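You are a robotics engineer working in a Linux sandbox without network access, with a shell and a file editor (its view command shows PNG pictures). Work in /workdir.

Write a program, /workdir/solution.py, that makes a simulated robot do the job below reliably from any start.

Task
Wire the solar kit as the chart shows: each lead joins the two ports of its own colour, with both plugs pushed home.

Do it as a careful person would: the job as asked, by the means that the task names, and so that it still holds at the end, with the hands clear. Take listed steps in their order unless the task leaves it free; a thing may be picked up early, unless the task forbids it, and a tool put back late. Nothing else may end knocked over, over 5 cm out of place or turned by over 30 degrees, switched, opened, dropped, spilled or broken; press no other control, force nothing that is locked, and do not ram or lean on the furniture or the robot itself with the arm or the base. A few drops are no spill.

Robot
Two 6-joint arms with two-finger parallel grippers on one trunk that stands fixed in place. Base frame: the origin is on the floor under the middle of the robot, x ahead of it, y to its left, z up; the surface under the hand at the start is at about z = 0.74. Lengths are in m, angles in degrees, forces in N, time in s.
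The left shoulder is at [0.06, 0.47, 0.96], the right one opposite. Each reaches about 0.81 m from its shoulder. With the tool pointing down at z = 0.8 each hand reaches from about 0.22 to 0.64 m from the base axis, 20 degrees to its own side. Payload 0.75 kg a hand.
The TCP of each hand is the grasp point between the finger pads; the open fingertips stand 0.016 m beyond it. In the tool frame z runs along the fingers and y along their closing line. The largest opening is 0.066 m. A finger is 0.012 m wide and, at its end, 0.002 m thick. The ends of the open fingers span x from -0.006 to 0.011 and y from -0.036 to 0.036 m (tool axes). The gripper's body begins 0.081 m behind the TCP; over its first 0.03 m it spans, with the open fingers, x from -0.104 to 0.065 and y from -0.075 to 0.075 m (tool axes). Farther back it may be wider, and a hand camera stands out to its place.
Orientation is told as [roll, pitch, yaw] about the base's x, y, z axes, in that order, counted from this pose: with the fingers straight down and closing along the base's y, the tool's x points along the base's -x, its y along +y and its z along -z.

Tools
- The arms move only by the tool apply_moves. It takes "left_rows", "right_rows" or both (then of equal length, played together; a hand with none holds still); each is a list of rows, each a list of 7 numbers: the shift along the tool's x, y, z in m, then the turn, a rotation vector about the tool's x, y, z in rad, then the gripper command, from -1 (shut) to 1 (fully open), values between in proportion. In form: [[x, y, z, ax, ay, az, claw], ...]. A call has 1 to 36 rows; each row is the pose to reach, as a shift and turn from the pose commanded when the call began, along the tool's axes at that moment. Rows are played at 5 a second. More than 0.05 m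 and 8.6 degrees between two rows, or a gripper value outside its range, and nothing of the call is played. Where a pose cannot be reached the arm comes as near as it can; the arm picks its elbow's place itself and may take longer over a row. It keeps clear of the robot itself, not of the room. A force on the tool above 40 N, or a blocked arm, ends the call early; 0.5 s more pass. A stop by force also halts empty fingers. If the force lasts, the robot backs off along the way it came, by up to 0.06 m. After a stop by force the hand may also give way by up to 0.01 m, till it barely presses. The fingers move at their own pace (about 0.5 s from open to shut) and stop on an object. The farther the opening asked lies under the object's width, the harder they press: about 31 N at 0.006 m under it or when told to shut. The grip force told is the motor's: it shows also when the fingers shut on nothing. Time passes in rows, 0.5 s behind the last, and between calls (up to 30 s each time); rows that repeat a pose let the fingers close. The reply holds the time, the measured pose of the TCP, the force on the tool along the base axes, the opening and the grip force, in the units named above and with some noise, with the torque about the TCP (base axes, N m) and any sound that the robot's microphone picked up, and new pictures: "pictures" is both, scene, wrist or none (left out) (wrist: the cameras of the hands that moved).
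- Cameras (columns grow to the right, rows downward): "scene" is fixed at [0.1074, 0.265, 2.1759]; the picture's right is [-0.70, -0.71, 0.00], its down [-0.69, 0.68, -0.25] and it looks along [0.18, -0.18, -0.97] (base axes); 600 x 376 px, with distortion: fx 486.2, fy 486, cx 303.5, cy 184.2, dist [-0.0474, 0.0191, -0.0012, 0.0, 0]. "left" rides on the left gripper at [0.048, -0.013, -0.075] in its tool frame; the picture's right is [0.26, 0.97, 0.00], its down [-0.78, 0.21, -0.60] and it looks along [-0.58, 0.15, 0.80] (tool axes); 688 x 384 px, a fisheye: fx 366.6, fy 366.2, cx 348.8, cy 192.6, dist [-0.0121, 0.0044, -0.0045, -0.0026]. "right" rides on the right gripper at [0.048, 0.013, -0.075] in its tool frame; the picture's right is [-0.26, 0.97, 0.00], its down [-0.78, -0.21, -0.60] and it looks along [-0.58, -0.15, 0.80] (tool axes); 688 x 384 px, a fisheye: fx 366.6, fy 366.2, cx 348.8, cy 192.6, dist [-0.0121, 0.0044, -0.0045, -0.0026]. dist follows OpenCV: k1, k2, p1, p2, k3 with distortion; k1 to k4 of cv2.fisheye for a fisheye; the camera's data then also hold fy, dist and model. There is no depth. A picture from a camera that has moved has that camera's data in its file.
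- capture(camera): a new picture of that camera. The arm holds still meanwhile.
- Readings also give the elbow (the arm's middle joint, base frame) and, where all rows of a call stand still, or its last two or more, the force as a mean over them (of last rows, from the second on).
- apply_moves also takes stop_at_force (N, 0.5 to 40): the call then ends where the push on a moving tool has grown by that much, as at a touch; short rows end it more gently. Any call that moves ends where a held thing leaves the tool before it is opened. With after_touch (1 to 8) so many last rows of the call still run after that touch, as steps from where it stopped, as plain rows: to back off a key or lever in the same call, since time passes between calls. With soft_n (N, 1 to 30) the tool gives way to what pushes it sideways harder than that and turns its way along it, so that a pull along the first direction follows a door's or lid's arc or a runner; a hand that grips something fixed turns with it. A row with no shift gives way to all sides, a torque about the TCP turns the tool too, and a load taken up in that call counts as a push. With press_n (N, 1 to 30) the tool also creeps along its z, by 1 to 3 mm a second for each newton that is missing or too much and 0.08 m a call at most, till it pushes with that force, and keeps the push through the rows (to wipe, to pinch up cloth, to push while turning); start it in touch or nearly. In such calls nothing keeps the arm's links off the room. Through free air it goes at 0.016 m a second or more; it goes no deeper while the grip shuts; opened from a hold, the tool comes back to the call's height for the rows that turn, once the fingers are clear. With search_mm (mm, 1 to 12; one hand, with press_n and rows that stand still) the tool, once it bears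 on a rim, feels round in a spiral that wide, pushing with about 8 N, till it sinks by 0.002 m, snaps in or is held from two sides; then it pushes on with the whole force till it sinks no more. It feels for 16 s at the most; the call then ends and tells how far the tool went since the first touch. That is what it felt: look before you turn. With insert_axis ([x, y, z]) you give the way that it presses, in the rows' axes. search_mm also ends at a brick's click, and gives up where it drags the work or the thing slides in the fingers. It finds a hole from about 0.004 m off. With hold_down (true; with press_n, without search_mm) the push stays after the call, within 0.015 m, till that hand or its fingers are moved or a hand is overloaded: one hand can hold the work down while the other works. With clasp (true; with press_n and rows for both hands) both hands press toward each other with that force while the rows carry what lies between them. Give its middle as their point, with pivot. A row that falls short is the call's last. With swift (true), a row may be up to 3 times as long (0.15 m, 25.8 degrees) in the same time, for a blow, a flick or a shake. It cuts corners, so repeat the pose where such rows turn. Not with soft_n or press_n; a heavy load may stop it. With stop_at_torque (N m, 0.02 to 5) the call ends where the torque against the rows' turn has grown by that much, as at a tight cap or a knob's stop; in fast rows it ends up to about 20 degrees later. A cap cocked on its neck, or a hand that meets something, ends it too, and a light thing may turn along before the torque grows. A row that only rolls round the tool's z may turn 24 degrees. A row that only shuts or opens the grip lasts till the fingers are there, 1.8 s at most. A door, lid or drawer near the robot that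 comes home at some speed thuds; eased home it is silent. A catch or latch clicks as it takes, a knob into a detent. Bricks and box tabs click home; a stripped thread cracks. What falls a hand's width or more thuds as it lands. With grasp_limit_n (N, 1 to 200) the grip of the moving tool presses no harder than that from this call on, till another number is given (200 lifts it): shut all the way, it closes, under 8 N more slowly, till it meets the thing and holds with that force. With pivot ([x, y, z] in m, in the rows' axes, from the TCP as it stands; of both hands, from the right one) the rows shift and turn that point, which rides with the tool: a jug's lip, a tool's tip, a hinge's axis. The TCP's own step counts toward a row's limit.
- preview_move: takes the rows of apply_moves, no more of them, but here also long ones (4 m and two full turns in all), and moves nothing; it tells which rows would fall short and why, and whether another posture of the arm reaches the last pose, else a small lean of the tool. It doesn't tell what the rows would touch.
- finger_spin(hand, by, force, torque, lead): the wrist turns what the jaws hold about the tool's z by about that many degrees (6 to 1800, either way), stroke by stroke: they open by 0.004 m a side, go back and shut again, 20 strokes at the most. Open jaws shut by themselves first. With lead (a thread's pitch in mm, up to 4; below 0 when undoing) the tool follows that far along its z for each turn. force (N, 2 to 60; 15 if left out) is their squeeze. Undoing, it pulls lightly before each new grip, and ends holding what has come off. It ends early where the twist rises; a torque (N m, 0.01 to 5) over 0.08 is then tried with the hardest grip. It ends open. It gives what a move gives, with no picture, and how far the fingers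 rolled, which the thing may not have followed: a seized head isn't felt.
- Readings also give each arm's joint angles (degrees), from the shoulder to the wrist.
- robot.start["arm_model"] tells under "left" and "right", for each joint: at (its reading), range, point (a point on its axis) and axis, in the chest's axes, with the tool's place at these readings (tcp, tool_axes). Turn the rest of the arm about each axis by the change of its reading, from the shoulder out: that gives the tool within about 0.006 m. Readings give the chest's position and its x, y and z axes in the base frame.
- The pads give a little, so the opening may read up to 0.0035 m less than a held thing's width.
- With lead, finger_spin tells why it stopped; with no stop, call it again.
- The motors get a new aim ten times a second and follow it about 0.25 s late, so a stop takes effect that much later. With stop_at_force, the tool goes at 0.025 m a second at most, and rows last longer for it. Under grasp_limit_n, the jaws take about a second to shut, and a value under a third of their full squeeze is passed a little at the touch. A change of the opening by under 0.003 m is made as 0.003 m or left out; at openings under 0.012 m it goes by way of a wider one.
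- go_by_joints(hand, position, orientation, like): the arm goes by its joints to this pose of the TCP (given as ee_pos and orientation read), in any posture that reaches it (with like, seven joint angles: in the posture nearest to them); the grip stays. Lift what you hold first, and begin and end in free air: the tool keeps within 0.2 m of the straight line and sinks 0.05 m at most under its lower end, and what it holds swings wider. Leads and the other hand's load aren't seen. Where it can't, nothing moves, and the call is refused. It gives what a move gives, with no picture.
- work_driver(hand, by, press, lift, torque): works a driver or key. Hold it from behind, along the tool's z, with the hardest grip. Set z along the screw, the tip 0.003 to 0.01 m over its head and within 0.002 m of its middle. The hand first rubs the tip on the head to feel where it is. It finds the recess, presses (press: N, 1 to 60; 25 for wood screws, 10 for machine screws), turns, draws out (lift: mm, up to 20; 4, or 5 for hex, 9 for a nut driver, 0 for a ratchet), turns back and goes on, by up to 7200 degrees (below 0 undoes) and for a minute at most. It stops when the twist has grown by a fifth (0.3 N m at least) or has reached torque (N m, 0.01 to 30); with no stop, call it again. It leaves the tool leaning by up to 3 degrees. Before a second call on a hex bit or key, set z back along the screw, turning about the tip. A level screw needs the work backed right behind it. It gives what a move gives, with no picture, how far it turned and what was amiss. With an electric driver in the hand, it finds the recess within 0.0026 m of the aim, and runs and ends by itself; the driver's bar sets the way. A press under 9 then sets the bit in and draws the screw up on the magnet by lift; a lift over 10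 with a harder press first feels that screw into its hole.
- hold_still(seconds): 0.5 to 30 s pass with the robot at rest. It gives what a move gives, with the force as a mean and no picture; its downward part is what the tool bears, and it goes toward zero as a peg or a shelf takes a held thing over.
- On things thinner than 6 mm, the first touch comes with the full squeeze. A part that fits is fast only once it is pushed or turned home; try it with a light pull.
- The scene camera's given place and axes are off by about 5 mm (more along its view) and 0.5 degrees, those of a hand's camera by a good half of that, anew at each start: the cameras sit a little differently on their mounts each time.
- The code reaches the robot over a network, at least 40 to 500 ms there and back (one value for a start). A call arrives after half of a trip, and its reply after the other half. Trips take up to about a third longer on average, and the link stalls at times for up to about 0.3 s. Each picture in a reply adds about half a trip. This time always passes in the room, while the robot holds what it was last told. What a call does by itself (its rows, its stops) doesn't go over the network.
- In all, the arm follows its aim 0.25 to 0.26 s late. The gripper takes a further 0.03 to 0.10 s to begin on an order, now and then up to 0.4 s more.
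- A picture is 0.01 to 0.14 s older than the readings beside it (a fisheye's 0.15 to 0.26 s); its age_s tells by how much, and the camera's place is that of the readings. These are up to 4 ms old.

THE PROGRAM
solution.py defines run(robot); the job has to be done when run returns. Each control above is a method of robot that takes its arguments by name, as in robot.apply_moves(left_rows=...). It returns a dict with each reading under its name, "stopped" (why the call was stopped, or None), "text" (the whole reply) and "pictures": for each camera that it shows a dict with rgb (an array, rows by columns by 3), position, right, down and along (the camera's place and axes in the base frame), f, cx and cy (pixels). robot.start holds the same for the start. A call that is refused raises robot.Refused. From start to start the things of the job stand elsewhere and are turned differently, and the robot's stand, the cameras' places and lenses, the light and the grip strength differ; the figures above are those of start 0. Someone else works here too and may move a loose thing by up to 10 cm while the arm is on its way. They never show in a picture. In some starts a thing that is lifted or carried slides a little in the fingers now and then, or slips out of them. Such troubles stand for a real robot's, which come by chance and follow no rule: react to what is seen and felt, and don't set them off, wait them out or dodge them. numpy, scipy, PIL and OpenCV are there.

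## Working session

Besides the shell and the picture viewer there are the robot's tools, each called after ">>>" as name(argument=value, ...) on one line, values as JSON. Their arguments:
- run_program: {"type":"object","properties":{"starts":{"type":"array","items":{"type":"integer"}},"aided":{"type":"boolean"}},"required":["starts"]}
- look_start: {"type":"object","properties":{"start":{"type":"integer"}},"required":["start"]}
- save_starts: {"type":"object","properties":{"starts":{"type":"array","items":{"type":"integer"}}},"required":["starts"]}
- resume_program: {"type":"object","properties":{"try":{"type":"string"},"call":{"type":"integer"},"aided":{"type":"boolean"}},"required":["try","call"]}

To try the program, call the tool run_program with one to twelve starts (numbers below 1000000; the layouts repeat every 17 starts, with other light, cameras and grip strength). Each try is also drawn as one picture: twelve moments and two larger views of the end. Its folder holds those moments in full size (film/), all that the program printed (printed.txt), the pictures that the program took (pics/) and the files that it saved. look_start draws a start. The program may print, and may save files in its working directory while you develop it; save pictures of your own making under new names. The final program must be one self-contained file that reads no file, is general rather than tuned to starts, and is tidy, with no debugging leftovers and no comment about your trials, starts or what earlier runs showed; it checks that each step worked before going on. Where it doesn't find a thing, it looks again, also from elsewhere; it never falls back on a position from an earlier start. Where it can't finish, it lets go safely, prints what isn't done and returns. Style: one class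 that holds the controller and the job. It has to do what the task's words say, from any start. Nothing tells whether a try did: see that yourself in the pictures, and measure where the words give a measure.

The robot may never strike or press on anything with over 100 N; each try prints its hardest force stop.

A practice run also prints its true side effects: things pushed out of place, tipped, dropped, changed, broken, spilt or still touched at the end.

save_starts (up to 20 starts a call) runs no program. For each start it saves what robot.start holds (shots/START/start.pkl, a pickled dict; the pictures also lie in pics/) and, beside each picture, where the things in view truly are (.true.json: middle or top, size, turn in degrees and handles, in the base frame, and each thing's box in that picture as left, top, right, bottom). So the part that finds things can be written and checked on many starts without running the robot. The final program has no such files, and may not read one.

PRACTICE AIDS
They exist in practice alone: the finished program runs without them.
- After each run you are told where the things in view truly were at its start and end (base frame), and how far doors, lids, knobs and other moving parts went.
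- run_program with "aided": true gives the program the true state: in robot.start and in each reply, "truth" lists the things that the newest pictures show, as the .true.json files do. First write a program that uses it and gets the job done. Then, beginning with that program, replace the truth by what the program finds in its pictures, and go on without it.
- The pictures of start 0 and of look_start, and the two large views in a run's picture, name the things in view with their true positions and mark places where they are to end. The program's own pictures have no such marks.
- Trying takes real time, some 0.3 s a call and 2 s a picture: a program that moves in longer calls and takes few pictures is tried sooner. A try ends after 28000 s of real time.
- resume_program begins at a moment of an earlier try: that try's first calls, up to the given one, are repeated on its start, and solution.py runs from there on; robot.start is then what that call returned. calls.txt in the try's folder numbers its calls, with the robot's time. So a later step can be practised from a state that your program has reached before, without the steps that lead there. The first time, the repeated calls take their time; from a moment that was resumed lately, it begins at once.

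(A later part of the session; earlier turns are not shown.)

```bash
cd /workdir && ls && wc -l src/*.py && cat build.sh && cat src/a_head.py
```

```text
__pycache__
build.sh
dev
pics
runs
shots
solution.py
src
start0
  351 src/a_head.py
  292 src/a_plug.py
  231 src/b_robot.py
  622 src/b_zjob.py
  137 src/z_dev.py
 1633 total
#!/bin/sh
# usage: build.sh [extra files]   (no argument: the clean program)
cd /workdir && cat src/[ab]_*.py "$@" > solution.py && python -m py_compile solution.py && wc -l solution.py
"""Wire the solar kit: each lead joins the two ports of its own colour.

The hand cameras and the joints are calibrated on the ports' rings. The leads are then lifted by
their cords and laid out side by side before their ports. Each plug is gripped by its sides,
measured in the fingers, pushed home till it snaps, and looked at again.
"""
import re
from contextlib import suppress
from itertools import product
from types import SimpleNamespace as Record

import cv2
import numpy as np
from scipy import ndimage
from scipy.optimize import least_squares
from scipy.sparse.csgraph import connected_components, dijkstra, minimum_spanning_tree
from scipy.spatial import KDTree, distance_matrix
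from scipy.spatial.transform import Rotation

HANDS = ("left", "right")
SIDE = {"left": 1, "right": -1}
JOINTS = [0, 1, 3, 4, 5, 6]
FINGERS_DOWN = np.diag([-1.0, 1.0, -1.0, 1.0])
FULL_OPENING = 0.066
MOST_LAG = np.array([0.02, 0.02, 0.02, 0.05, 0.05, 0.05])
JOINT_STIFFNESS = np.array([70.0, 130.0, 180.0, 55.0, 150.0, 30.0])
MOST_WAIST_TORQUE = 8.0
UPWARD_STIFFNESS = 10000.0
# Usual errors of an arm: its six joints, its camera's place and turn, its mount's height and tilt.
ERROR_SPREAD = np.r_[np.radians([1.5, 1, 1, 2, 3, 3]), [0.003] * 3, [0.006] * 3, 0.003, 0.004, 0.004]

# The kit's parts (m). A plug's frame lies in the middle of its body, with x toward the pin.
TABLE = 0.74
PORT_HEIGHT = 0.042
RING_RADIUS = 0.0127
BODY = np.array([0.015, 0.007, 0.007])
ROUNDING = 0.0025
PIN_LENGTH, PIN_RADIUS = 0.010, 0.0024
SLEEVE_LENGTH, SLEEVE_RADII = 0.010, (0.0045, 0.0032)
PIN_TIP = np.array([BODY[0] + PIN_LENGTH, 0, 0])
LEAD_REACH, HALF_LEAD = 0.40, 0.217
LYING, CORD_LYING = TABLE + BODY[2], TABLE + 0.003
TABLE_DEPTH, TABLE_HALF_WIDTH = 0.326, 0.65
WOOD, GLOSS = (167, 121, 75), (200, 185, 165)
COLOURS = {
    "yellow": (200, 156, 28), "red": (175, 48, 38), "white": (205, 196, 182),
    "orange": (195, 97, 32), "green": (52, 122, 59), "blue": (58, 88, 150),
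    "purple": (108, 56, 130),
}
LABEL = {colour: index for index, colour in enumerate(COLOURS)}
LEAST_TINT = {"yellow": 6, "red": 11, "white": 6, "orange": 3, "green": 9, "blue": 8, "purple": 7}
CONTROLLER_HALF_WIDTH = 0.14
STAND_FRONT = 0.183
OBSTACLE_TOPS = (0.945, 0.915, 0.845, 0.915)
GRIPPER_CORNERS = np.array([
    (x, side * y, z, 1) for side in (-1, 1) for z in (-0.081, -0.135)
    for x, y in ((-0.104, 0.025), (-0.03, 0.075), (0.03, 0.075), (0.065, 0.04))])

# Camera stations for the left hand, mirrored for the right: x, y, z, lean, yaw and roll.
STATIONS = [(0.36, 0.33, 0.92, 22, 0, 0), (0.42, 0.40, 0.87, 20, -20, 12),
            (0.43, 0.30, 0.84, 30, 25, -15), (0.42, 0.24, 0.88, 36, -5, 20),
            (0.44, 0.16, 0.85, 38, 20, -10), (0.42, 0.10, 0.84, 18, -20, 0),
            (0.45, 0.05, 0.86, 38, 0, 15)]
SWEEP = (0.09, 0.265, 0.44, 0.62)
FIRST_LANE, LANE_WIDTH, LANE_DEPTH = 0.125, 0.12, 0.085
TRAVEL_HEIGHT, CARRY_HEIGHT = 0.87, 0.815
# The ways of a hand that holds a cord, ahead and up in shares of the length that hangs from it.
LIFTING = ((0.03, 0.25), (0.2, 0.7), (0.35, 1.3))
LAYING = ((1, 1.25), (1, 0.92), (0.75, 0.85), (0.45, 0.63), (0.15, 0.25), (0, 0.04), (-0.07, 0))
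CORD_OPENING = 0.016
GRIP_POINT = (-0.004, 0, 0.012)
LEANS = (47, 44, 40, 35, 30, 26)
NARROW_OPENING, PORT_OPENING = 0.025, 0.031
FINGERTIP, FINGER_WIDTH, FINGER_THICKNESS = (-0.002, 0, 0.016), 0.012, 0.0025
# Strokes toward a port: how far short of home each ends, and the share of its miss that is learnt.
APPROACH = ((0.046, 1), (0.027, 0.7), (0.020, 0.5), (0.0155, 0.5), (0.012, 0.5), (0.0095, 0.5))
PIN_DEPTH = 0.007
PUSH_FORCES = (7, 12, 16, 20, 23, 26, 29)
PULL_FORCES = (12, 20, 27, 33, 39, 45)

# How far a plug may be from where it is expected, along and about its own axes.
DOUBT_FOUND = np.r_[0.005, 0.005, 0.001, np.radians([2, 2, 15])]
DOUBT_LYING = np.r_[0.005, 0.005, 0.0015, np.radians([2, 3, 10])]
DOUBT_PROPPED = np.r_[0.004, 0.004, 0.003, np.radians([12, 7, 10])]
DOUBT_HELD = np.r_[0.003, 0.0015, 0.003, np.radians([1.5, 6, 1.5])]
DOUBT_SEATED = np.r_[0.005, 0.0005, 0.0005, np.radians([4, 1, 1])]


class Trouble(Exception):
    """A step did not work."""


# ---------------------------------------------------------------- geometry

def frame(position=(0, 0, 0), turn=(0, 0, 0)):
    """Pose from a position and a rotation vector."""
    pose = np.eye(4)
    pose[:3, :3] = cv2.Rodrigues(np.array(turn, float))[0]
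    pose[:3, 3] = position
    return pose


def turned(roll=0.0, pitch=0.0, yaw=0.0, at=(0, 0, 0)):
    """Pose from angles in degrees about the fixed x, y and z axes."""
    return frame(at, Rotation.from_euler("xyz", [roll, pitch, yaw], degrees=True).as_rotvec())


def inverse(pose):
    back = np.eye(4)
    back[:3, :3] = pose[:3, :3].T
    back[:3, 3] = -pose[:3, :3].T @ pose[:3, 3]
    return back


def carried(pose, points):
    return np.asarray(points) @ pose[:3, :3].T + pose[:3, 3]


def gap(goal, pose):
    """Shift and rotation vector, in the base's axes, that take pose to goal."""
    turn = Rotation.from_matrix(goal[:3, :3] @ pose[:3, :3].T).as_rotvec()
    return np.r_[goal[:3, 3] - pose[:3, 3], turn]


def distance(first, second):
    return np.linalg.norm(first[:3, 3] - second[:3, 3])


def nudged(pose, step):
    """The pose after a shift, or a shift and a turn, in the base's axes."""
    moved = pose.copy()
    moved[:3, 3] += step[:3]
    if len(step) > 3:
        moved[:3, :3] = frame(turn=step[3:])[:3, :3] @ pose[:3, :3]
    return moved


def unit(vectors):
    return vectors / np.linalg.norm(vectors, axis=-1, keepdims=True)


def swivel(axis, angles):
    """Rotation matrices about one axis."""
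    cross, angle = np.cross(np.eye(3), axis), np.asarray(angles)[..., None, None]
    return np.eye(3) + np.sin(angle) * cross + (1 - np.cos(angle)) * (cross @ cross)


def angle_about(axis, first, second):
    return np.arctan2(np.cross(first, second) @ axis,
                      (first * second).sum(-1) - (first @ axis) * (second @ axis))


def shifted(pose, x=0.0, y=0.0, z=0.0):
    """The pose, or a stack of poses, after a shift along its own axes."""
    return pose @ frame((x, y, z))


def raised(pose, height):
    return frame((0, 0, height)) @ pose


def heading(pose):
    return np.degrees(np.arctan2(pose[1, 0], pose[0, 0]))


def lean_of(hold):
    return np.degrees(np.arctan2(hold[0, 2], -hold[2, 2]))


def hand_pose(position, lean, yaw=0.0, roll=0.0):
    """Tool pose with the fingers leaning forward from straight down by lean degrees."""
    return turned(roll, 0, yaw, position) @ turned(pitch=-lean) @ FINGERS_DOWN


def cord_hold(lean, yaw, tilt):
    """Tool pose, in a lying cord's frame, with the fingertips on the table astride the cord."""
    hold = turned(tilt, 0, yaw) @ hand_pose((0, 0, 0), lean)
    tip = carried(hold, np.add(FINGERTIP, (FINGER_WIDTH * (0.5 + 0.5 * np.sign(lean)), 0, 0)))
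    lower_finger = abs(hold[2, 1]) * (CORD_OPENING / 2 + FINGER_THICKNESS)
    return nudged(hold, (0, 0, TABLE - CORD_LYING + lower_finger) - tip)


# ---------------------------------------------------------------- arms

def read_arm(model, chest):
    tool = np.eye(4)
    tool[:3, :3] = Rotation.from_matrix(np.array(model["tool_axes"]).T).as_matrix()
    tool[:3, 3] = np.add(model["tcp"], chest)
    return Record(at=np.radians(model["at"])[JOINTS], range=np.radians(model["range"])[JOINTS],
                  points=np.array(model["point"])[JOINTS] + chest,
                  axes=unit(np.array(model["axis"])[JOINTS]), tool=tool)


def links(arm, angles):
    """How each link has moved from the model's posture; angles may be a stack of postures."""
    change = np.asarray(angles) - arm.at
    moved, chain = np.eye(4), []
    for index, (axis, point) in enumerate(zip(arm.axes, arm.points)):
        joint = np.tile(np.eye(4), change.shape[:-1] + (1, 1))
        joint[..., :3, :3] = swivel(axis, change[..., index])
        joint[..., :3, 3] = point - joint[..., :3, :3] @ point
        moved = moved @ joint
        chain.append(moved)
    return chain


def tool_at(arm, angles):
    return links(arm, angles)[-1] @ arm.tool


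def mounting(arm, errors):
    """The motion of a whole arm by the errors of its mount."""
    shoulder = frame(arm.points[1])
    return shoulder @ frame((0, 0, errors[12]), (*errors[13:], 0)) @ inverse(shoulder)


def solve_joints(arm, goals):
    """Joint angles for a tool pose or a stack of them, elbow up; NaN where out of reach."""
    motion = goals @ inverse(arm.tool)
    shoulder, elbow, wrist = arm.points[[1, 2, 4]]
    upper, fore = np.linalg.norm([elbow - shoulder, wrist - elbow], axis=1)
    centre = (motion @ np.r_[wrist, 1])[..., :3] - shoulder
    angles = np.tile(arm.at, centre.shape[:-1] + (1,))

    def before(joint, vectors):
        return np.einsum("...ij,...i->...j", links(arm, angles)[joint - 1][..., :3, :3], vectors)

    def bent(joint, vector):
        return swivel(arm.axes[joint], angles[..., joint] - arm.at[joint]) @ vector

    angles[..., 0] += angle_about(arm.axes[0], wrist - shoulder, centre)
    cosine = ((centre ** 2).sum(-1) - upper ** 2 - fore ** 2) / (2 * upper * fore)
    angles[..., 2] += np.arccos(np.where(np.abs(cosine) < 1, cosine, np.nan))
    angles[..., 2] -= angle_about(arm.axes[2], elbow - shoulder, wrist - elbow)
    angles[..., 1] += angle_about(arm.axes[1], elbow - shoulder + bent(2, wrist - elbow),
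                                  before(1, centre))
    pointing = before(3, motion[..., :3, :3] @ arm.axes[5])
    angles[..., 4] = np.arccos(np.clip(pointing @ arm.axes[3], -1, 1))
    angles[..., 3] += angle_about(arm.axes[3], bent(4, arm.axes[5]), pointing)
    angles[..., 5] += angle_about(arm.axes[5], arm.axes[4],
                                  before(5, motion[..., :3, :3] @ arm.axes[4]))
    return (angles + np.pi) % (2 * np.pi) - np.pi


def levers(arm, angles, point):
    """How a point on the tool moves with each joint."""
    return np.array([np.cross(link[:3, :3] @ axis, point - carried(link, centre))
                     for link, axis, centre in zip(links(arm, angles), arm.axes, arm.points)])


def joint_margin(arm, angles):
    """Degrees left to the nearest joint stop, stretched elbow or straight wrist."""
    lowest = np.maximum(arm.range[:, 0], np.radians([-180, -180, 25, -180, 5, -180]))
    margin = np.minimum(angles - lowest, arm.range[:, 1] - angles).min(-1)
    return np.nan_to_num(np.degrees(margin), nan=-180)


# ---------------------------------------------------------------- pictures

def project(view, points):
    """Pixels of base-frame points in a hand camera's fisheye picture."""
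    local = (np.asarray(points) - view.pose[:3, 3]) @ view.pose[:3, :3]
    radius = np.hypot(local[..., 0], local[..., 1]) + 1e-12
    angle = np.minimum(np.arctan2(radius, local[..., 2]), 1.3)
    bent = angle * np.polyval(view.lens, angle ** 2)
    return local[..., :2] * (bent / radius)[..., None] * view.focal + view.middle


def rays(view, pixels):
    """Base-frame directions of a hand camera's pixels."""
    flat = (np.asarray(pixels, float) - view.middle) / view.focal
    bent = np.linalg.norm(flat, axis=-1, keepdims=True) + 1e-12
    angle = bent
    for _ in range(6):
        angle = bent / np.polyval(view.lens, angle ** 2)
    return np.concatenate([flat / bent * np.sin(angle), np.cos(angle)], -1) @ view.pose[:3, :3].T


def in_picture(view, pixels):
    return ((pixels > 1) & (pixels < np.flip(view.rgb.shape[:2]) - 2)).all(-1)


def sample(image, pixels):
    """The image's values at these pixels; zero outside it."""
    grid = np.asarray(pixels, np.float32)
    flat = grid if grid.ndim == 3 else grid.reshape(1, -1, 2)
    values = cv2.remap(image, flat[..., 0], flat[..., 1], cv2.INTER_LINEAR)
    return values.reshape(grid.shape[:-1] + image.shape[2:])


def chroma(rgb):
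    """Colour with the brightness taken out."""
    rgb = np.asarray(rgb, np.float32) + 4
    return rgb / rgb.sum(-1, keepdims=True)


def colour_name(rgb):
    """The lead colour nearest in hue, or white where there is little hue."""
    hue, saturation, _ = cv2.cvtColor(np.float32([[rgb, *COLOURS.values()]]), cv2.COLOR_RGB2HSV)[0].T
    if saturation[0] < 0.33 and not 190 < hue[0] < 330:
        return "white"
    apart = np.abs((hue[1:] - hue[0] + 180) % 360 - 180) + 360 * (saturation[1:] < 0.33)
    return list(COLOURS)[apart.argmin()]


def fit_circle(points):
    terms = np.c_[2 * points, np.ones(len(points))]
    *middle, rest = np.linalg.lstsq(terms, (points ** 2).sum(1), rcond=None)[0]
    radius = np.sqrt(rest + np.dot(middle, middle))
    return np.array(middle), radius, np.abs(np.linalg.norm(points - middle, axis=1) - radius)


def find_rings(view, face):
    """Whole port rings in a picture. The ports lie in the yz plane of the pose face."""
    axes, eye = face[:3, :3], view.pose[:3, 3]
    light = cv2.GaussianBlur(view.rgb.max(2), (0, 0), 0.7)
    angles = np.linspace(0, 2 * np.pi, 48, endpoint=False)
    spokes = np.c_[np.cos(angles), np.sin(angles)]
    scale = np.linspace(0.72, 1.3, 40)

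    def toward(flat):
        return np.concatenate([np.ones(flat.shape[:-1] + (1,)), flat], -1) @ axes.T

    rings = []
    for level in np.geomspace(45, 190, 10):
        outlines, tree = cv2.findContours((light > level).astype(np.uint8), cv2.RETR_CCOMP,
                                          cv2.CHAIN_APPROX_NONE)
        for outline, (_, _, hole, parent) in zip(outlines, tree[0] if outlines else []):
            if parent >= 0 or hole < 0 or not 40 < len(outline) < 500:
                continue
            ahead = rays(view, outline[:, 0]) @ axes
            if ahead[:, 0].min() < 0.45:
                continue
            middle, radius, error = fit_circle(ahead[:, 1:] / ahead[:, :1])
            if error.mean() > 0.06 * radius or any(
                    np.linalg.norm(middle - ring.flat) < radius for ring in rings):
                continue
            for _ in range(2):
                flat = middle + radius * scale[None, :, None] * spokes[:, None]
                colours = sample(view.rgb, project(view, eye + toward(flat)))
                colour = np.median(colours[:, :4], (0, 1))
                profile = colours[..., colour.argmax()]
                half = (profile[:, :4].mean(1) + profile[:, -12:].min(1)) / 2
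                edge = [np.interp(-h, np.maximum.accumulate(-p), scale)
                        for h, p in zip(half, profile)]
                middle, radius, error = fit_circle(middle + radius * np.c_[edge] * spokes)
            hub = sample(light, project(view, eye + toward(middle + 0.4 * radius * spokes)))
            if error.max() < 0.07 * radius and np.median(hub) < 0.75 * colour.max():
                rings.append(Record(flat=middle, rgb=colour, ray=unit(toward(middle)),
                                    place=eye + toward(middle) * RING_RADIUS / radius))
    return rings
```

```bash
cd /workdir && cat src/b_robot.py
```

```text
class SolarKitWiring:
    """Controller for both arms, and the job."""

    def __init__(self, robot):
        self.robot = robot
        self.reading = robot.start
        chest = np.array(robot.start["chest position"])
        self.arm = {hand: read_arm(robot.start["arm_model"][hand], chest) for hand in HANDS}
        self.errors = {hand: np.zeros(len(ERROR_SPREAD)) for hand in HANDS}
        self.aim = {hand: self.read_pose(hand) for hand in HANDS}
        self.goal = dict(self.aim)
        self.lag = {hand: np.zeros(6) for hand in HANDS}
        self.opening = {hand: FULL_OPENING for hand in HANDS}
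        self.face = np.eye(4)
        self.middle = 0.0
        self.ports = []
        self.sightings = []
        self.lanes = {}
        self.leads = {}
        self.litter = np.zeros((0, 3))
        self.whereabouts = {}
        self.bad_spots = np.zeros((0, 3))
        self.held = {}
        self.snapped = False

    # ------------------------------------------------------------ where the hands are

    def joints(self, hand):
        return np.radians(self.reading[hand + "_joint angles"])[JOINTS]

    def read_pose(self, hand):
        angles, place = self.reading[hand + "_orientation"], self.reading[hand + "_ee_pos"]
        return turned(*angles, at=place) @ FINGERS_DOWN

    def correction(self, hand, angles, errors=None):
        """The motion from a hand's pose as the motors read it to its true pose."""
        arm, errors = self.arm[hand], self.errors[hand] if errors is None else errors
        true = mounting(arm, errors) @ links(arm, angles + errors[:6])[-1]
        return true @ np.linalg.inv(links(arm, angles)[-1])

    def pose(self, hand):
        return self.correction(hand, self.joints(hand)) @ self.read_pose(hand)

    def posture(self, hand, poses):
        """Joint readings for a true tool pose, or a stack of them."""
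        arm, errors = self.arm[hand], self.errors[hand]
        return solve_joints(arm, inverse(mounting(arm, errors)) @ poses) - errors[:6]

    def margin(self, hand, poses):
        """Degrees that the joints have to spare at these poses; below zero where one is barred."""
        corners = np.einsum("...ij,kj->...ki", poses, GRIPPER_CORNERS)[..., :3]
        depth, along, _ = np.moveaxis(carried(inverse(self.face), corners), -1, 0)
        tall = np.abs(along - self.middle) > CONTROLLER_HALF_WIDTH
        floor = np.select([tall & (depth > 0.014), tall & (depth > -0.002), depth > -0.004,
                           corners[..., 0] < STAND_FRONT], OBSTACLE_TOPS, TABLE + 0.02)
        margin = joint_margin(self.arm[hand], self.posture(hand, poses))
        return np.where((corners[..., 2] > floor).all(-1), margin, -180)

    def margin_along(self, hand, first, last):
        """The same for straight strokes, on which the wrist must not swing round."""
        swing = np.abs(self.posture(hand, first) - self.posture(hand, last)).max(-1)
        margin = np.minimum(self.margin(hand, first), self.margin(hand, last))
        return np.where(swing < 1.0, margin, -180)

    def reachable(self, hand, poses):
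        return [pose for pose in poses if not np.isnan(self.posture(hand, pose)).any()]

    # ------------------------------------------------------------ moving

    def path(self, hand, goals, pace):
        """Commands through the goals: straight where the joints allow, turning by the joints."""
        arm, pose = self.arm[hand], self.aim[hand]
        angles = solve_joints(arm, pose)
        if not np.abs(angles - self.joints(hand)).max() < 0.5:
            angles = self.joints(hand)
        commands = []
        for goal in goals:
            end = self.posture(hand, goal)
            if np.isnan(end).any():
                raise Trouble(f"the {hand} hand cannot reach {np.round(goal[:3, 3], 3)}")
            target = nudged(inverse(self.correction(hand, end)) @ goal, self.lag[hand])
            first, last = gap(pose, tool_at(arm, angles)), gap(target, tool_at(arm, end))

            def poses(count, straight):
                shares = np.linspace(0, 1, count + 1)
                stack = np.array([nudged(tool_at(arm, angles + share * (end - angles)),
                                         first + share * (last - first)) for share in shares])
                if straight:
                    stack[:, :3, 3] = np.linspace(pose[:3, 3], target[:3, 3], count + 1)
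                return stack

            straight = joint_margin(arm, solve_joints(arm, poses(20, True)[2:-2])).min() > 0
            fine = poses(20, straight)
            steps = 20 * np.array([gap(*pair) for pair in zip(fine[1:], fine)])
            shift, turn = np.linalg.norm(steps.reshape(-1, 2, 3), axis=2).max(0)
            count = int(1 + max(shift / pace, turn / 0.135, np.abs(end - angles).max() / 0.16))
            commands += list(poses(count, straight)[1:])
            pose, angles = target, end
        return commands

    def play(self, commands, **options):
        """One call of apply_moves. Tells whether all of its rows were played."""
        rows = {}
        for hand, poses in commands.items():
            claw = float(np.clip(2 * self.opening[hand] / FULL_OPENING - 1, -1, 1))
            steps = [gap(inverse(self.aim[hand]) @ pose, np.eye(4)) for pose in poses]
            rows[hand + "_rows"] = [step.tolist() + [claw] for step in steps]
        try:
            self.reading = self.robot.apply_moves(**rows, **options)
        except self.robot.Refused as refusal:
            raise Trouble(f"a move was refused: {refusal}") from None
        for sound in re.findall(r"\b(snap|pop)\b", self.reading["text"]):
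            self.snapped = sound == "snap"
            for port in self.ports:
                port.sure &= self.snapped
        for hand in HANDS:
            if self.reading["stopped"]:
                self.aim[hand] = self.read_pose(hand)
            elif hand in commands:
                self.aim[hand] = commands[hand][-1]
        return not self.reading["stopped"] and "out of reach" not in self.reading["text"]

    def move(self, goals, pace=0.035, rest=0, **options):
        """Take the hands through their lists of true poses. Tells whether they got through."""
        commands = {hand: self.path(hand, poses, pace) or [self.aim[hand]]
                    for hand, poses in goals.items()}
        count = max(map(len, commands.values())) + rest
        for hand, poses in commands.items():
            poses += poses[-1:] * (count - len(poses))
            self.goal[hand] = goals[hand][-1] if goals[hand] else self.goal[hand]
        for first in range(0, count, 36):
            if not self.play({hand: poses[first:first + 36] for hand, poses in commands.items()},
                             **options):
                return False
        return True

    def settle(self, hand, share=1.0):
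        """Learn how far the arm rests from its goal, so that the next move makes up for it."""
        miss = gap(self.goal[hand], self.pose(hand))
        self.lag[hand] = np.clip(self.lag[hand] + share * miss, -MOST_LAG, MOST_LAG)

    def stroke(self, hand, *goals, pace=0.012):
        if not self.move({hand: list(goals)}, pace, rest=1):
            raise Trouble(f"the {hand} hand was stopped on its way")

    def set_fingers(self, hand, opening):
        self.opening[hand] = opening
        self.move({hand: []}, rest=2)

    # ------------------------------------------------------------ looking and calibrating

    def look(self, hand, at_ports=False):
        """A new picture of a hand's camera; one of the ports also refines the calibration."""
        view = self.take_in(hand, self.robot.capture(camera=hand)["pictures"][hand])
        if at_ports and self.note_rings(view):
            self.calibrate()
            view.pose = self.camera(hand, view.joints, view.read, self.errors[hand])
        return view

    def take_in(self, hand, picture):
        read = np.eye(4)
        axes = np.array([picture["right"], picture["down"], picture["along"]]).T
        read[:3, :3], read[:3, 3] = Rotation.from_matrix(axes).as_matrix(), picture["position"]
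        view = Record(hand=hand, rgb=np.asarray(picture["rgb"], np.float32), read=read,
                      joints=self.joints(hand), lens=np.r_[np.flip(picture["dist"]), 1.0],
                      focal=np.array([picture["f"], picture["fy"]]),
                      middle=np.array([picture["cx"], picture["cy"]]))
        view.smooth, view.likeness = cv2.GaussianBlur(view.rgb, (0, 0), 0.7), {}
        view.labels = lead_pixels(view.smooth)
        view.pose = self.camera(hand, view.joints, read, self.errors[hand])
        return view

    def camera(self, hand, angles, read, errors):
        return self.correction(hand, angles, errors) @ read @ frame(errors[6:9], errors[9:12])

    def note_rings(self, view):
        """Match the rings in a picture with the ports, adding ports not seen before."""
        count = len(self.sightings)
        for ring in find_rings(view, self.face):
            depth, along, height = carried(inverse(self.face), ring.place)
            known = len(self.sightings) > 20
            if abs(ring.place[2] - TABLE - PORT_HEIGHT) > 0.035 or ring.place[0] > 0.7 or (
                    known and np.hypot(depth, height) > 0.025):
                continue
            colour = colour_name(ring.rgb)
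            same = [port for port in self.ports
                    if port.colour == colour and abs(port.along - along) < 0.06]
            if not same:
                same = [Record(colour=colour, along=along, index=len(self.ports), seen=0,
                               roll=0, grip=None, home=False, sure=False)]
                self.ports += same
            same[0].seen += 1
            self.sightings.append(Record(
                hand=view.hand, joints=view.joints, read=view.read, port=same[0].index,
                colour=colour, rgb=ring.rgb, ray=ring.ray @ view.pose[:3, :3],
                range=np.linalg.norm(ring.place - view.pose[:3, 3])))
        return len(self.sightings) > count

    def calibrate(self):
        """Fit the errors of arms and cameras, and the row of ports, to all sightings of rings."""
        count, stacks = 2 * len(ERROR_SPREAD), {}
        for hand in HANDS:
            seen = [vars(s) for s in self.sightings if s.hand == hand]
            if seen:
                stacks[hand] = Record(**{key: np.array([s[key] for s in seen]) for key in seen[0]})

        def unpack(values):
            errors, (x, yaw), along = np.split(values, [count, count + 2])
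            face = frame((x, 0, TABLE + PORT_HEIGHT), (0, 0, yaw))
            return dict(zip(HANDS, errors.reshape(2, -1))), face, along

        def misfit(values):
            errors, face, along = unpack(values)
            parts = [[face[1, 0] / 0.2], *(errors[hand] / ERROR_SPREAD for hand in HANDS)]
            for hand, seen in stacks.items():
                eyes = self.camera(hand, seen.joints, seen.read, errors[hand])
                offset = face[:3, 3] + np.outer(along[seen.port], face[:3, 1]) - eyes[:, :3, 3]
                local = np.einsum("nij,ni->nj", eyes[:, :3, :3], offset)
                miss = np.r_[(unit(local) - seen.ray).ravel() / 0.002,
                             (np.linalg.norm(local, axis=1) / seen.range - 1) / 0.03]
                parts.append(miss / (1 + (miss / 2.8) ** 2) ** 0.25)
            return np.concatenate(parts)

        start = np.r_[self.errors["left"], self.errors["right"], self.face[0, 3] or 0.55,
                      np.radians(heading(self.face)), [port.along for port in self.ports]]
        self.errors, self.face, along = unpack(
            least_squares(misfit, start, x_scale=0.01, max_nfev=15).x)
        for port, place in zip(self.ports, along):
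            port.along = place
```

```bash
cd /workdir && sed -n 1,330p src/b_zjob.py
```

```text
    def survey_kit(self):
        """Look at the ports from many sides, which calibrates both arms, till all are known."""
        routes = {"left": STATIONS, "right": STATIONS[:1] + STATIONS[:0:-1]}
        for aside in (0.0, 0.025, -0.015):
            for stations in zip(*routes.values()):
                self.move({hand: [hand_pose((x, SIDE[hand] * (y + aside), z), lean,
                                            SIDE[hand] * yaw, SIDE[hand] * roll)]
                           for hand, (x, y, z, lean, yaw, roll) in zip(HANDS, stations)}, rest=2)
                for hand in HANDS:
                    self.look(hand, at_ports=True)
            sure = [port for colour in COLOURS for port in self.ports_of(colour) if port.seen > 1]
            if len(sure) == 2 * len(COLOURS):
                break
        if len(sure) < len(COLOURS):
            raise Trouble("the kit's ports were not found")
        self.plan_lanes(np.median([port.along for port in sure]))

    def plan_lanes(self, median):
        """Give each lead a lane on the table, in the order of the ports from the middle out."""
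        pairs = [sorted(self.ports_of(colour), key=lambda port: abs(port.along - median))
                 for colour in COLOURS if len(self.ports_of(colour)) == 2]
        self.middle = np.median([inner.along for inner, _ in pairs] or [median])
        taken = []
        for _, outer in sorted(pairs, key=lambda pair: abs(pair[1].along - self.middle)):
            side = np.sign(outer.along - self.middle)
            out = FIRST_LANE + LANE_WIDTH * taken.count(side)
            self.lanes[outer.colour] = self.middle + side * out
            self.whereabouts[outer.colour] = self.lane_place(self.lanes[outer.colour])[:3, 3]
            taken.append(side)

    def lane_place(self, along):
        """Where the plugs lie in a lane."""
        return self.face @ frame((-LANE_DEPTH, along, CORD_LYING - self.face[2, 3]))

    def ports_of(self, colour):
        """The two ports of a colour, from left to right."""
        ports = sorted((port for port in self.ports if port.colour == colour),
                       key=lambda port: -port.seen)
        return sorted(ports[:2], key=lambda port: -port.along)

    def home(self, port, roll=None):
        """The pose of a plug that is pushed home in a port."""
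        return self.face @ turned(port.roll if roll is None else roll, at=(-BODY[0], port.along, 0))

    def seated(self, colour):
        return [self.home(port) for port in self.ports_of(colour) if port.grip]

    # ------------------------------------------------------------ getting about

    def aloft(self, hand, pose):
        """The pose above this one in which a hand is clear of the table and the kit."""
        back, height = (0.09, CARRY_HEIGHT) if hand in self.held else (0.06, TRAVEL_HEIGHT)
        return nudged(pose, (min(self.face[0, 3] - back - pose[0, 3], 0), 0,
                             max(height - pose[2, 3], 0)))

    def make_room(self, hand, goals):
        other = HANDS[hand == "left"]
        if min(SIDE[hand] * (goal[1, 3] - self.goal[other][1, 3]) for goal in goals) < 0.38:
            self.park(other)

    def travel(self, hand, *goals):
        """Up, across and down to the goals, with the other hand out of the way."""
        self.make_room(hand, goals)
        self.lag[hand] = np.zeros(6)
        start = self.pose(hand)
        route = [shifted(start, z=-0.04)] if start[2, 3] < TABLE + 0.04 else []
        route += [self.aloft(hand, pose) for pose in (route[0] if route else start, goals[0])]
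        self.stroke(hand, *self.reachable(hand, route), *goals,
                    pace=0.027 if hand in self.held else 0.042)

    def approach(self, hand, grasp, opening):
        """Take the open fingers to a little short of a grasp."""
        self.opening[hand] = opening
        self.travel(hand, *self.reachable(hand, [shifted(grasp, z=-0.09)]), shifted(grasp, z=-0.05))
        self.settle(hand)

    def park(self, hand):
        self.travel(hand, hand_pose((0.35, SIDE[hand] * 0.5, 0.92), 0))

    # ------------------------------------------------------------ finding leads and plugs

    def sweep(self):
        """Look over the whole table with both hands, and trace the leads on it."""
        self.opening = dict.fromkeys(HANDS, FULL_OPENING)
        self.lag = {hand: np.zeros(6) for hand in HANDS}
        self.move({hand: self.reachable(hand, [raised(self.aloft(hand, self.goal[hand]), 0.02)])
                   for hand in HANDS}, pace=0.042)
        views, stations = [], list(zip(SWEEP, -np.flip(SWEEP)))
        for pair in stations[::1 if sum(goal[1, 3] for goal in self.goal.values()) < 0 else -1]:
            self.move({hand: self.reachable(hand, [hand_pose((0.35, y, 1.04), -15, -90 * SIDE[hand])])
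                       for hand, y in zip(HANDS, pair)}, pace=0.042, rest=2)
            views += [self.look(hand) for hand in HANDS]
        self.trace(views)

    def trace(self, views):
        places = table_places(np.zeros(2), 1.0, self.face[0, 3])
        labels = fused_labels(views, places)
        self.litter, self.leads = places[labels >= 0], {}
        for colour in self.lanes:
            anchors = [shifted(home, -BODY[0] - SLEEVE_LENGTH)[:3, 3] for home in self.seated(colour)]
            lead = len(anchors) < 2 and trace_lead(colour, places, labels, (anchors + [None])[0])
            if lead:
                self.leads[colour] = lead
                self.whereabouts[colour] = lead.points[lead.along < 0.01].mean(0)

    def scan(self, colour, slant):
        """Look down on where a lead's loose plugs last were, and tell those that are seen."""
        place, options = self.whereabouts[colour], []
        for hand, yaw, back in product(HANDS, (0, -20, 20, -40, 40), (0.07, 0.10, 0.04)):
            pose = shifted(hand_pose((*place[:2], LYING), 0, yaw), back, -SIDE[hand] * 0.02, -0.17)
            pose[0, 3] = np.clip(pose[0, 3], 0.26, self.face[0, 3] - 0.1)
            cost = abs(yaw - slant) / 100 + 8 * abs(back - 0.07) - SIDE[hand] * place[1]
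            options.append((self.margin(hand, pose) < 3, cost, hand, pose))
        *_, hand, pose = min(options, key=lambda option: option[:2])
        self.opening[hand] = FULL_OPENING
        self.travel(hand, pose)
        plugs = find_plugs(self.look(hand), colour, self.face[0, 3], self.seated(colour))
        if plugs:
            self.whereabouts[colour] = np.mean([plug.pose[:3, 3] for plug in plugs], 0)
        return plugs

    def find(self, colour):
        """The loose plugs of a lead; where one is missing, it is sought from elsewhere."""
        wanted, found = 2 - len(self.seated(colour)), []
        for slant in (0, -30, 30):
            place, plugs = self.whereabouts[colour], self.scan(colour, slant)
            if np.linalg.norm(self.whereabouts[colour] - place) > 0.06:
                plugs = self.scan(colour, slant) or plugs
            found += [plug for plug in plugs
                      if all(distance(plug.pose, other.pose) > 0.012 for other in found)]
            if len(found) >= wanted:
                break
            if not found and slant == 0:
                self.sweep()
        return sorted(found, key=lambda plug: -plug.score)[:wanted]

    # ------------------------------------------------------------ laying leads out

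    def cord_grips(self, lead, whole):
        """The best ways to grip a cord: in its middle to move the whole lead, else near a plug."""
        amiss = np.abs(lead.along - (HALF_LEAD if whole else 0.08))
        near = np.flatnonzero(amiss < amiss.min() + 0.05)
        near = near[::1 + len(near) // 50]
        spots = cord_poses(lead.points, lead.points[near])
        costs = (300 if whole else 100) * amiss[near]
        costs += 0.25 * covered(spots, self.litter, 0.012, 0.012, 0.017)
        costs += 15 * covered(spots, self.bad_spots, 0.015, 0.015, 0.015)
        costs += 500 * (0.045 - distance_matrix(spots[:, :3, 3], lead.buried)).clip(0).sum(1)
        ways = np.array(list(product(range(-45, 46, 15), (0, -15, 15, -30, 30), (0, -12, 12))))
        costs = costs[:, None] - costs.min() + np.abs(ways) @ (0.08, 0.12, 0.3)
        for hand, yaw in product(HANDS, (-90, 90)):
            turns = [turned(yaw=180 * (abs(heading(spot) - yaw) > 90)) for spot in spots]
            grasps = (spots @ turns)[:, None] @ [cord_hold(*way) for way in ways]
            margin = self.margin_along(hand, shifted(grasps, z=-0.05), grasps)
            worth = np.where(margin > 2, np.minimum(margin, 10) - costs, -np.inf)
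            index, way = np.unravel_index(worth.argmax(), worth.shape)
            along, spot = lead.along[near[index]], spots[index]
            offsets = lead.points - spot[:3, 3]
            ahead = whole | (lead.along < along) & (np.linalg.norm(offsets, axis=1) < 0.03)
            course = np.angle(offsets[ahead].sum(0) @ (1, 1j, 0), deg=True)
            if worth.max() > -np.inf:
                yield Record(hand=hand, lead=lead, spot=spot, grasp=grasps[index, way],
                             pinch=turned(yaw=course, at=spot[:3, 3]), worth=worth.max(),
                             length=HALF_LEAD + 0.025 if whole else along + 0.035)

    def carries(self, grip, places, costs):
        """Ways to lift a gripped cord and to draw its plugs down onto each of these places.

        The lead turns with the hand, which leans over only as far as its reach demands."""
        def steps(shares):
            return np.array([frame(grip.length * np.array([x, 0, z])) for x, z in shares])

        laying = shifted(places, 0.025 - 0.92 * grip.length, 0, 0.012)[:, None] @ steps(LAYING)
        pinches = np.hstack([[grip.pinch @ steps(LIFTING)] * len(places), laying])
        if grip.lead.anchor is not None:
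            offsets = pinches[..., :3, 3] - grip.lead.anchor
            taut = (np.linalg.norm(offsets, axis=-1) + grip.length - 0.035 - LEAD_REACH).clip(0)
            pinches[..., :3, 3] -= taut[..., None] * unit(offsets)
            costs = costs + 500 * taut[:, len(LIFTING):].max(1)
        leans = np.array(list(product(range(-60, 61, 12), range(-30, 31, 10))))
        holds = np.array([turned(*lean) for lean in leans]) @ inverse(grip.pinch) @ grip.grasp
        poses = pinches[:, :, None] @ holds
        margin = self.margin(grip.hand, poses)
        worth = np.where(margin > 2, np.minimum(margin, 6) - np.hypot(*leans.T) / 4, -np.inf)
        for options, worths, cost in zip(poses, worth, costs):
            route = options[np.arange(len(options)), worths.argmax(1)]
            swing = np.abs(np.diff(self.posture(grip.hand, [grip.grasp, *route]), axis=0)).max()
            if worths.max(1).min() > -np.inf and swing < np.pi:
                yield Record(grip=grip, route=route,
                             worth=grip.worth + worths.max(1).mean() - cost - 2 * swing)

    def lane_carries(self, lead, urge=0):
        """Ways to take a whole lead to its lane or, while that cannot be, to a free one."""
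        lane = self.lanes[lead.colour]
        out = FIRST_LANE + LANE_WIDTH * np.arange(4)
        lanes = self.middle + np.r_[-out, 0, out]
        places = np.array([self.lane_place(along) for along in lanes])
        others = self.litter[KDTree(lead.points).query(self.litter)[0] > 0]
        now, amiss = lead.points[:, 1].mean(), np.abs(lanes - lane)
        taken = np.abs(lanes[:, None] - list(self.lanes.values())).min(1) < 0.01
        costs = (amiss > 0.01) * (90 - urge + 30 * taken + 60 * (np.abs(lanes - now) < 0.04))
        costs = costs + 40 * (amiss - abs(now - lane)) + 15 * len(lead.buried)
        costs += 0.5 * covered(places, others, HALF_LEAD, 0.03, 0.045)
        return [way for grip in self.cord_grips(lead, True)
                for way in self.carries(grip, places, costs)]

    def plug_carries(self, lead, port):
        """Ways to take one plug by its cord to a clear place, from which it can go to the port."""
        now = self.whereabouts[lead.colour]
        yaws = (0, -30, 30, -60, 60)
        places = np.array([turned(yaw=yaw, at=(x, y, CORD_LYING)) for yaw in yaws
                           for x in self.face[0, 3] - np.arange(0.09, 0.24, 0.025)
                           for y in np.arange(-0.55, 0.56, 0.02) if abs(y - now[1]) < 0.3])
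        costs = 0.25 * covered(places, self.litter, 0.045, 0.035, 0.03)
        costs += 30 * np.linalg.norm(places[:, :3, 3] - now, axis=1) + 8 * np.abs(places[:, 1, 0])
        for swing in (-15, 15):
            grips = self.direct_grips(places @ turned(yaw=swing, at=(0, 0, LYING - CORD_LYING)), port)
            costs -= np.max([grip.worth for grip in grips] + [np.full(len(places), -60)], 0) / 2
        if lead.anchor is not None:
            away = np.linalg.norm(places[:, :3, 3] - lead.anchor, axis=1)
            costs += 500 * (away - LEAD_REACH + 0.12).clip(0)
        best = costs.argsort()[:30]
        return [way for grip in self.cord_grips(lead, False)
                for way in self.carries(grip, places[best], costs[best])]

    def carry(self, way):
        """Pinch a cord on the table, lift it till its plugs hang free, and lay it down."""
        grip, hand, colour = way.grip, way.grip.hand, way.grip.lead.colour
        self.bad_spots = np.vstack([self.bad_spots, grip.spot[:3, 3]])
        self.make_room(hand, way.route)
        self.approach(hand, grip.grasp, CORD_OPENING)
        places = table_places(grip.spot[:3, 3], 0.018, self.face[0, 3], 0.001)
        points, seen = places[labels_at(self.look(hand), places) == LABEL[colour]], grip.spot
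        if len(points) < 15:
            raise Trouble(f"the {colour} cord is not where it was")
        for _ in range(3):
            seen, = cord_poses(points, [seen[:3, 3]])
        across = grip.spot[:3, 1]
        grasp = nudged(grip.grasp, across * (across @ (seen - grip.spot)[:3, 3]))
        self.close_in(hand, raised(grasp, -0.001))
        if not 0.001 < self.reading[hand + "_opening"] < 0.005:
            raise Trouble(f"the fingers did not get the {colour} cord alone")
        self.held[hand] = Record(colour=colour, grasp=grasp)
        self.lag[hand] = np.zeros(6)
        lifting, (above, *laying, end) = np.split(way.route, [len(LIFTING)])
        for goals in (lifting, [above]):
            self.stroke(hand, *goals, pace=0.02)
            if self.reading[hand + "_opening"] < 0.001:
                raise Trouble(f"the {colour} cord has slipped out")
        self.move({hand: []}, rest=3)
        self.stroke(hand, *laying)
        self.settle(hand, 0.6)
        self.stroke(hand, end)
        self.let_go(hand)
        self.bad_spots = self.bad_spots[:-1]

    def is_in_lane(self, lead):
        depth, along, _ = carried(inverse(self.lane_place(self.lanes[lead.colour])), lead.points).T
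        return np.percentile(np.abs(along), 95) < 0.07 and np.median(depth[lead.along < 0.01]) > -0.08

    def in_the_way(self, lead):
        """The colours of the other leads that lie in this one's lane."""
        lane = self.lane_place(self.lanes[lead.colour])[None]
        return [other.colour for other in self.leads.values()
                if other is not lead and covered(lane, other.points, HALF_LEAD, 0.03, 0.045) > 30]

    def sort_leads(self):
        """Lay each lead in its lane, so that no cord is later drawn over a loose plug."""
        tries = dict.fromkeys(self.lanes, 0)
        for _ in range(3 * len(self.lanes)):
            self.sweep()
            waiting = [lead for lead in self.leads.values()
                       if tries[lead.colour] < 5 and not self.is_in_lane(lead)]
            jams = [self.in_the_way(lead) for lead in waiting]
            ways = [way for lead in waiting for way in self.lane_carries(
                lead, max([50 / len(jam) ** 0.5 for jam in jams if lead.colour in jam] + [0]))]
            if not ways:
                break
            way = max(ways, key=lambda way: way.worth - 5 * tries[way.grip.lead.colour])
            tries[way.grip.lead.colour] += 1
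            self.attempt(self.carry, way)

    def rearrange(self, port, whole):
        """Lay a lead, or one plug of it, so that a hand can take that plug to the port."""
        self.sweep()
        lead = self.leads.get(port.colour)
        if not lead:
            raise Trouble(f"the {port.colour} lead was not found")
        ways = self.lane_carries(lead) if whole else self.plug_carries(lead, port)
        if not ways:
            raise Trouble(f"no hand can take the {port.colour} cord")
        self.carry(max(ways, key=lambda way: way.worth))
        self.sweep()

    # ------------------------------------------------------------ planning a plug's way

    def roll_for(self, hand, hold, port):
        """The roll about the pin that suits the arm best at a port, and its worth."""
        rolls = np.arange(-30, 31, 10)
        homes = np.array([self.home(port, roll) for roll in rolls])
        margin = self.margin_along(hand, shifted(homes, -0.085) @ hold, homes @ hold)
        pushing = joint_margin(self.arm[hand], self.posture(hand, shifted(homes, 0.015) @ hold))
        margin = np.minimum(margin, pushing)
        worth = np.where(margin > 3, np.minimum(margin, 12) - 0.15 * np.abs(rolls), -np.inf)
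        return rolls[worth.argmax()], worth.max()

    def direct_grips(self, poses, port):
        """Grips that take plugs at these poses into the port. A plug gripped askew lines up."""
        grips = []
        for hand, lean in product(HANDS, LEANS):
            hold = hand_pose(GRIP_POINT, lean)
            _, onward = self.roll_for(hand, hand_pose(GRIP_POINT, lean - 2), port)
            for twist in (0, -9, 9) if onward > -np.inf else ():
                grasp = poses @ turned(yaw=twist) @ hold
                margin = self.margin_along(hand, shifted(grasp, z=-0.05), grasp)
                worth = onward + np.minimum(margin, 10) - 0.15 * abs(lean - 44) - 0.4 * abs(twist)
                grips.append(Record(hand=hand, hold=hold, twist=twist,
                                    worth=np.where(margin > 2, worth, -np.inf)))
        return grips

    def shut_in(self, plug):
        """Whether the kit or a seated plug leaves the fingers no room at a lying plug."""
        behind = shifted(plug.pose, -0.02)[:2, 3]
        return carried(inverse(self.face), plug.pose[:3, 3])[0] > -0.018 or any(
            np.linalg.norm(shifted(self.home(port), -0.02)[:2, 3] - behind) < 0.035
            for port in self.ports if port.grip)

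    def choose(self, plugs, ports, most_crowding):
        """A plug to take next, its port and its grip; None where no plug can be taken.
```

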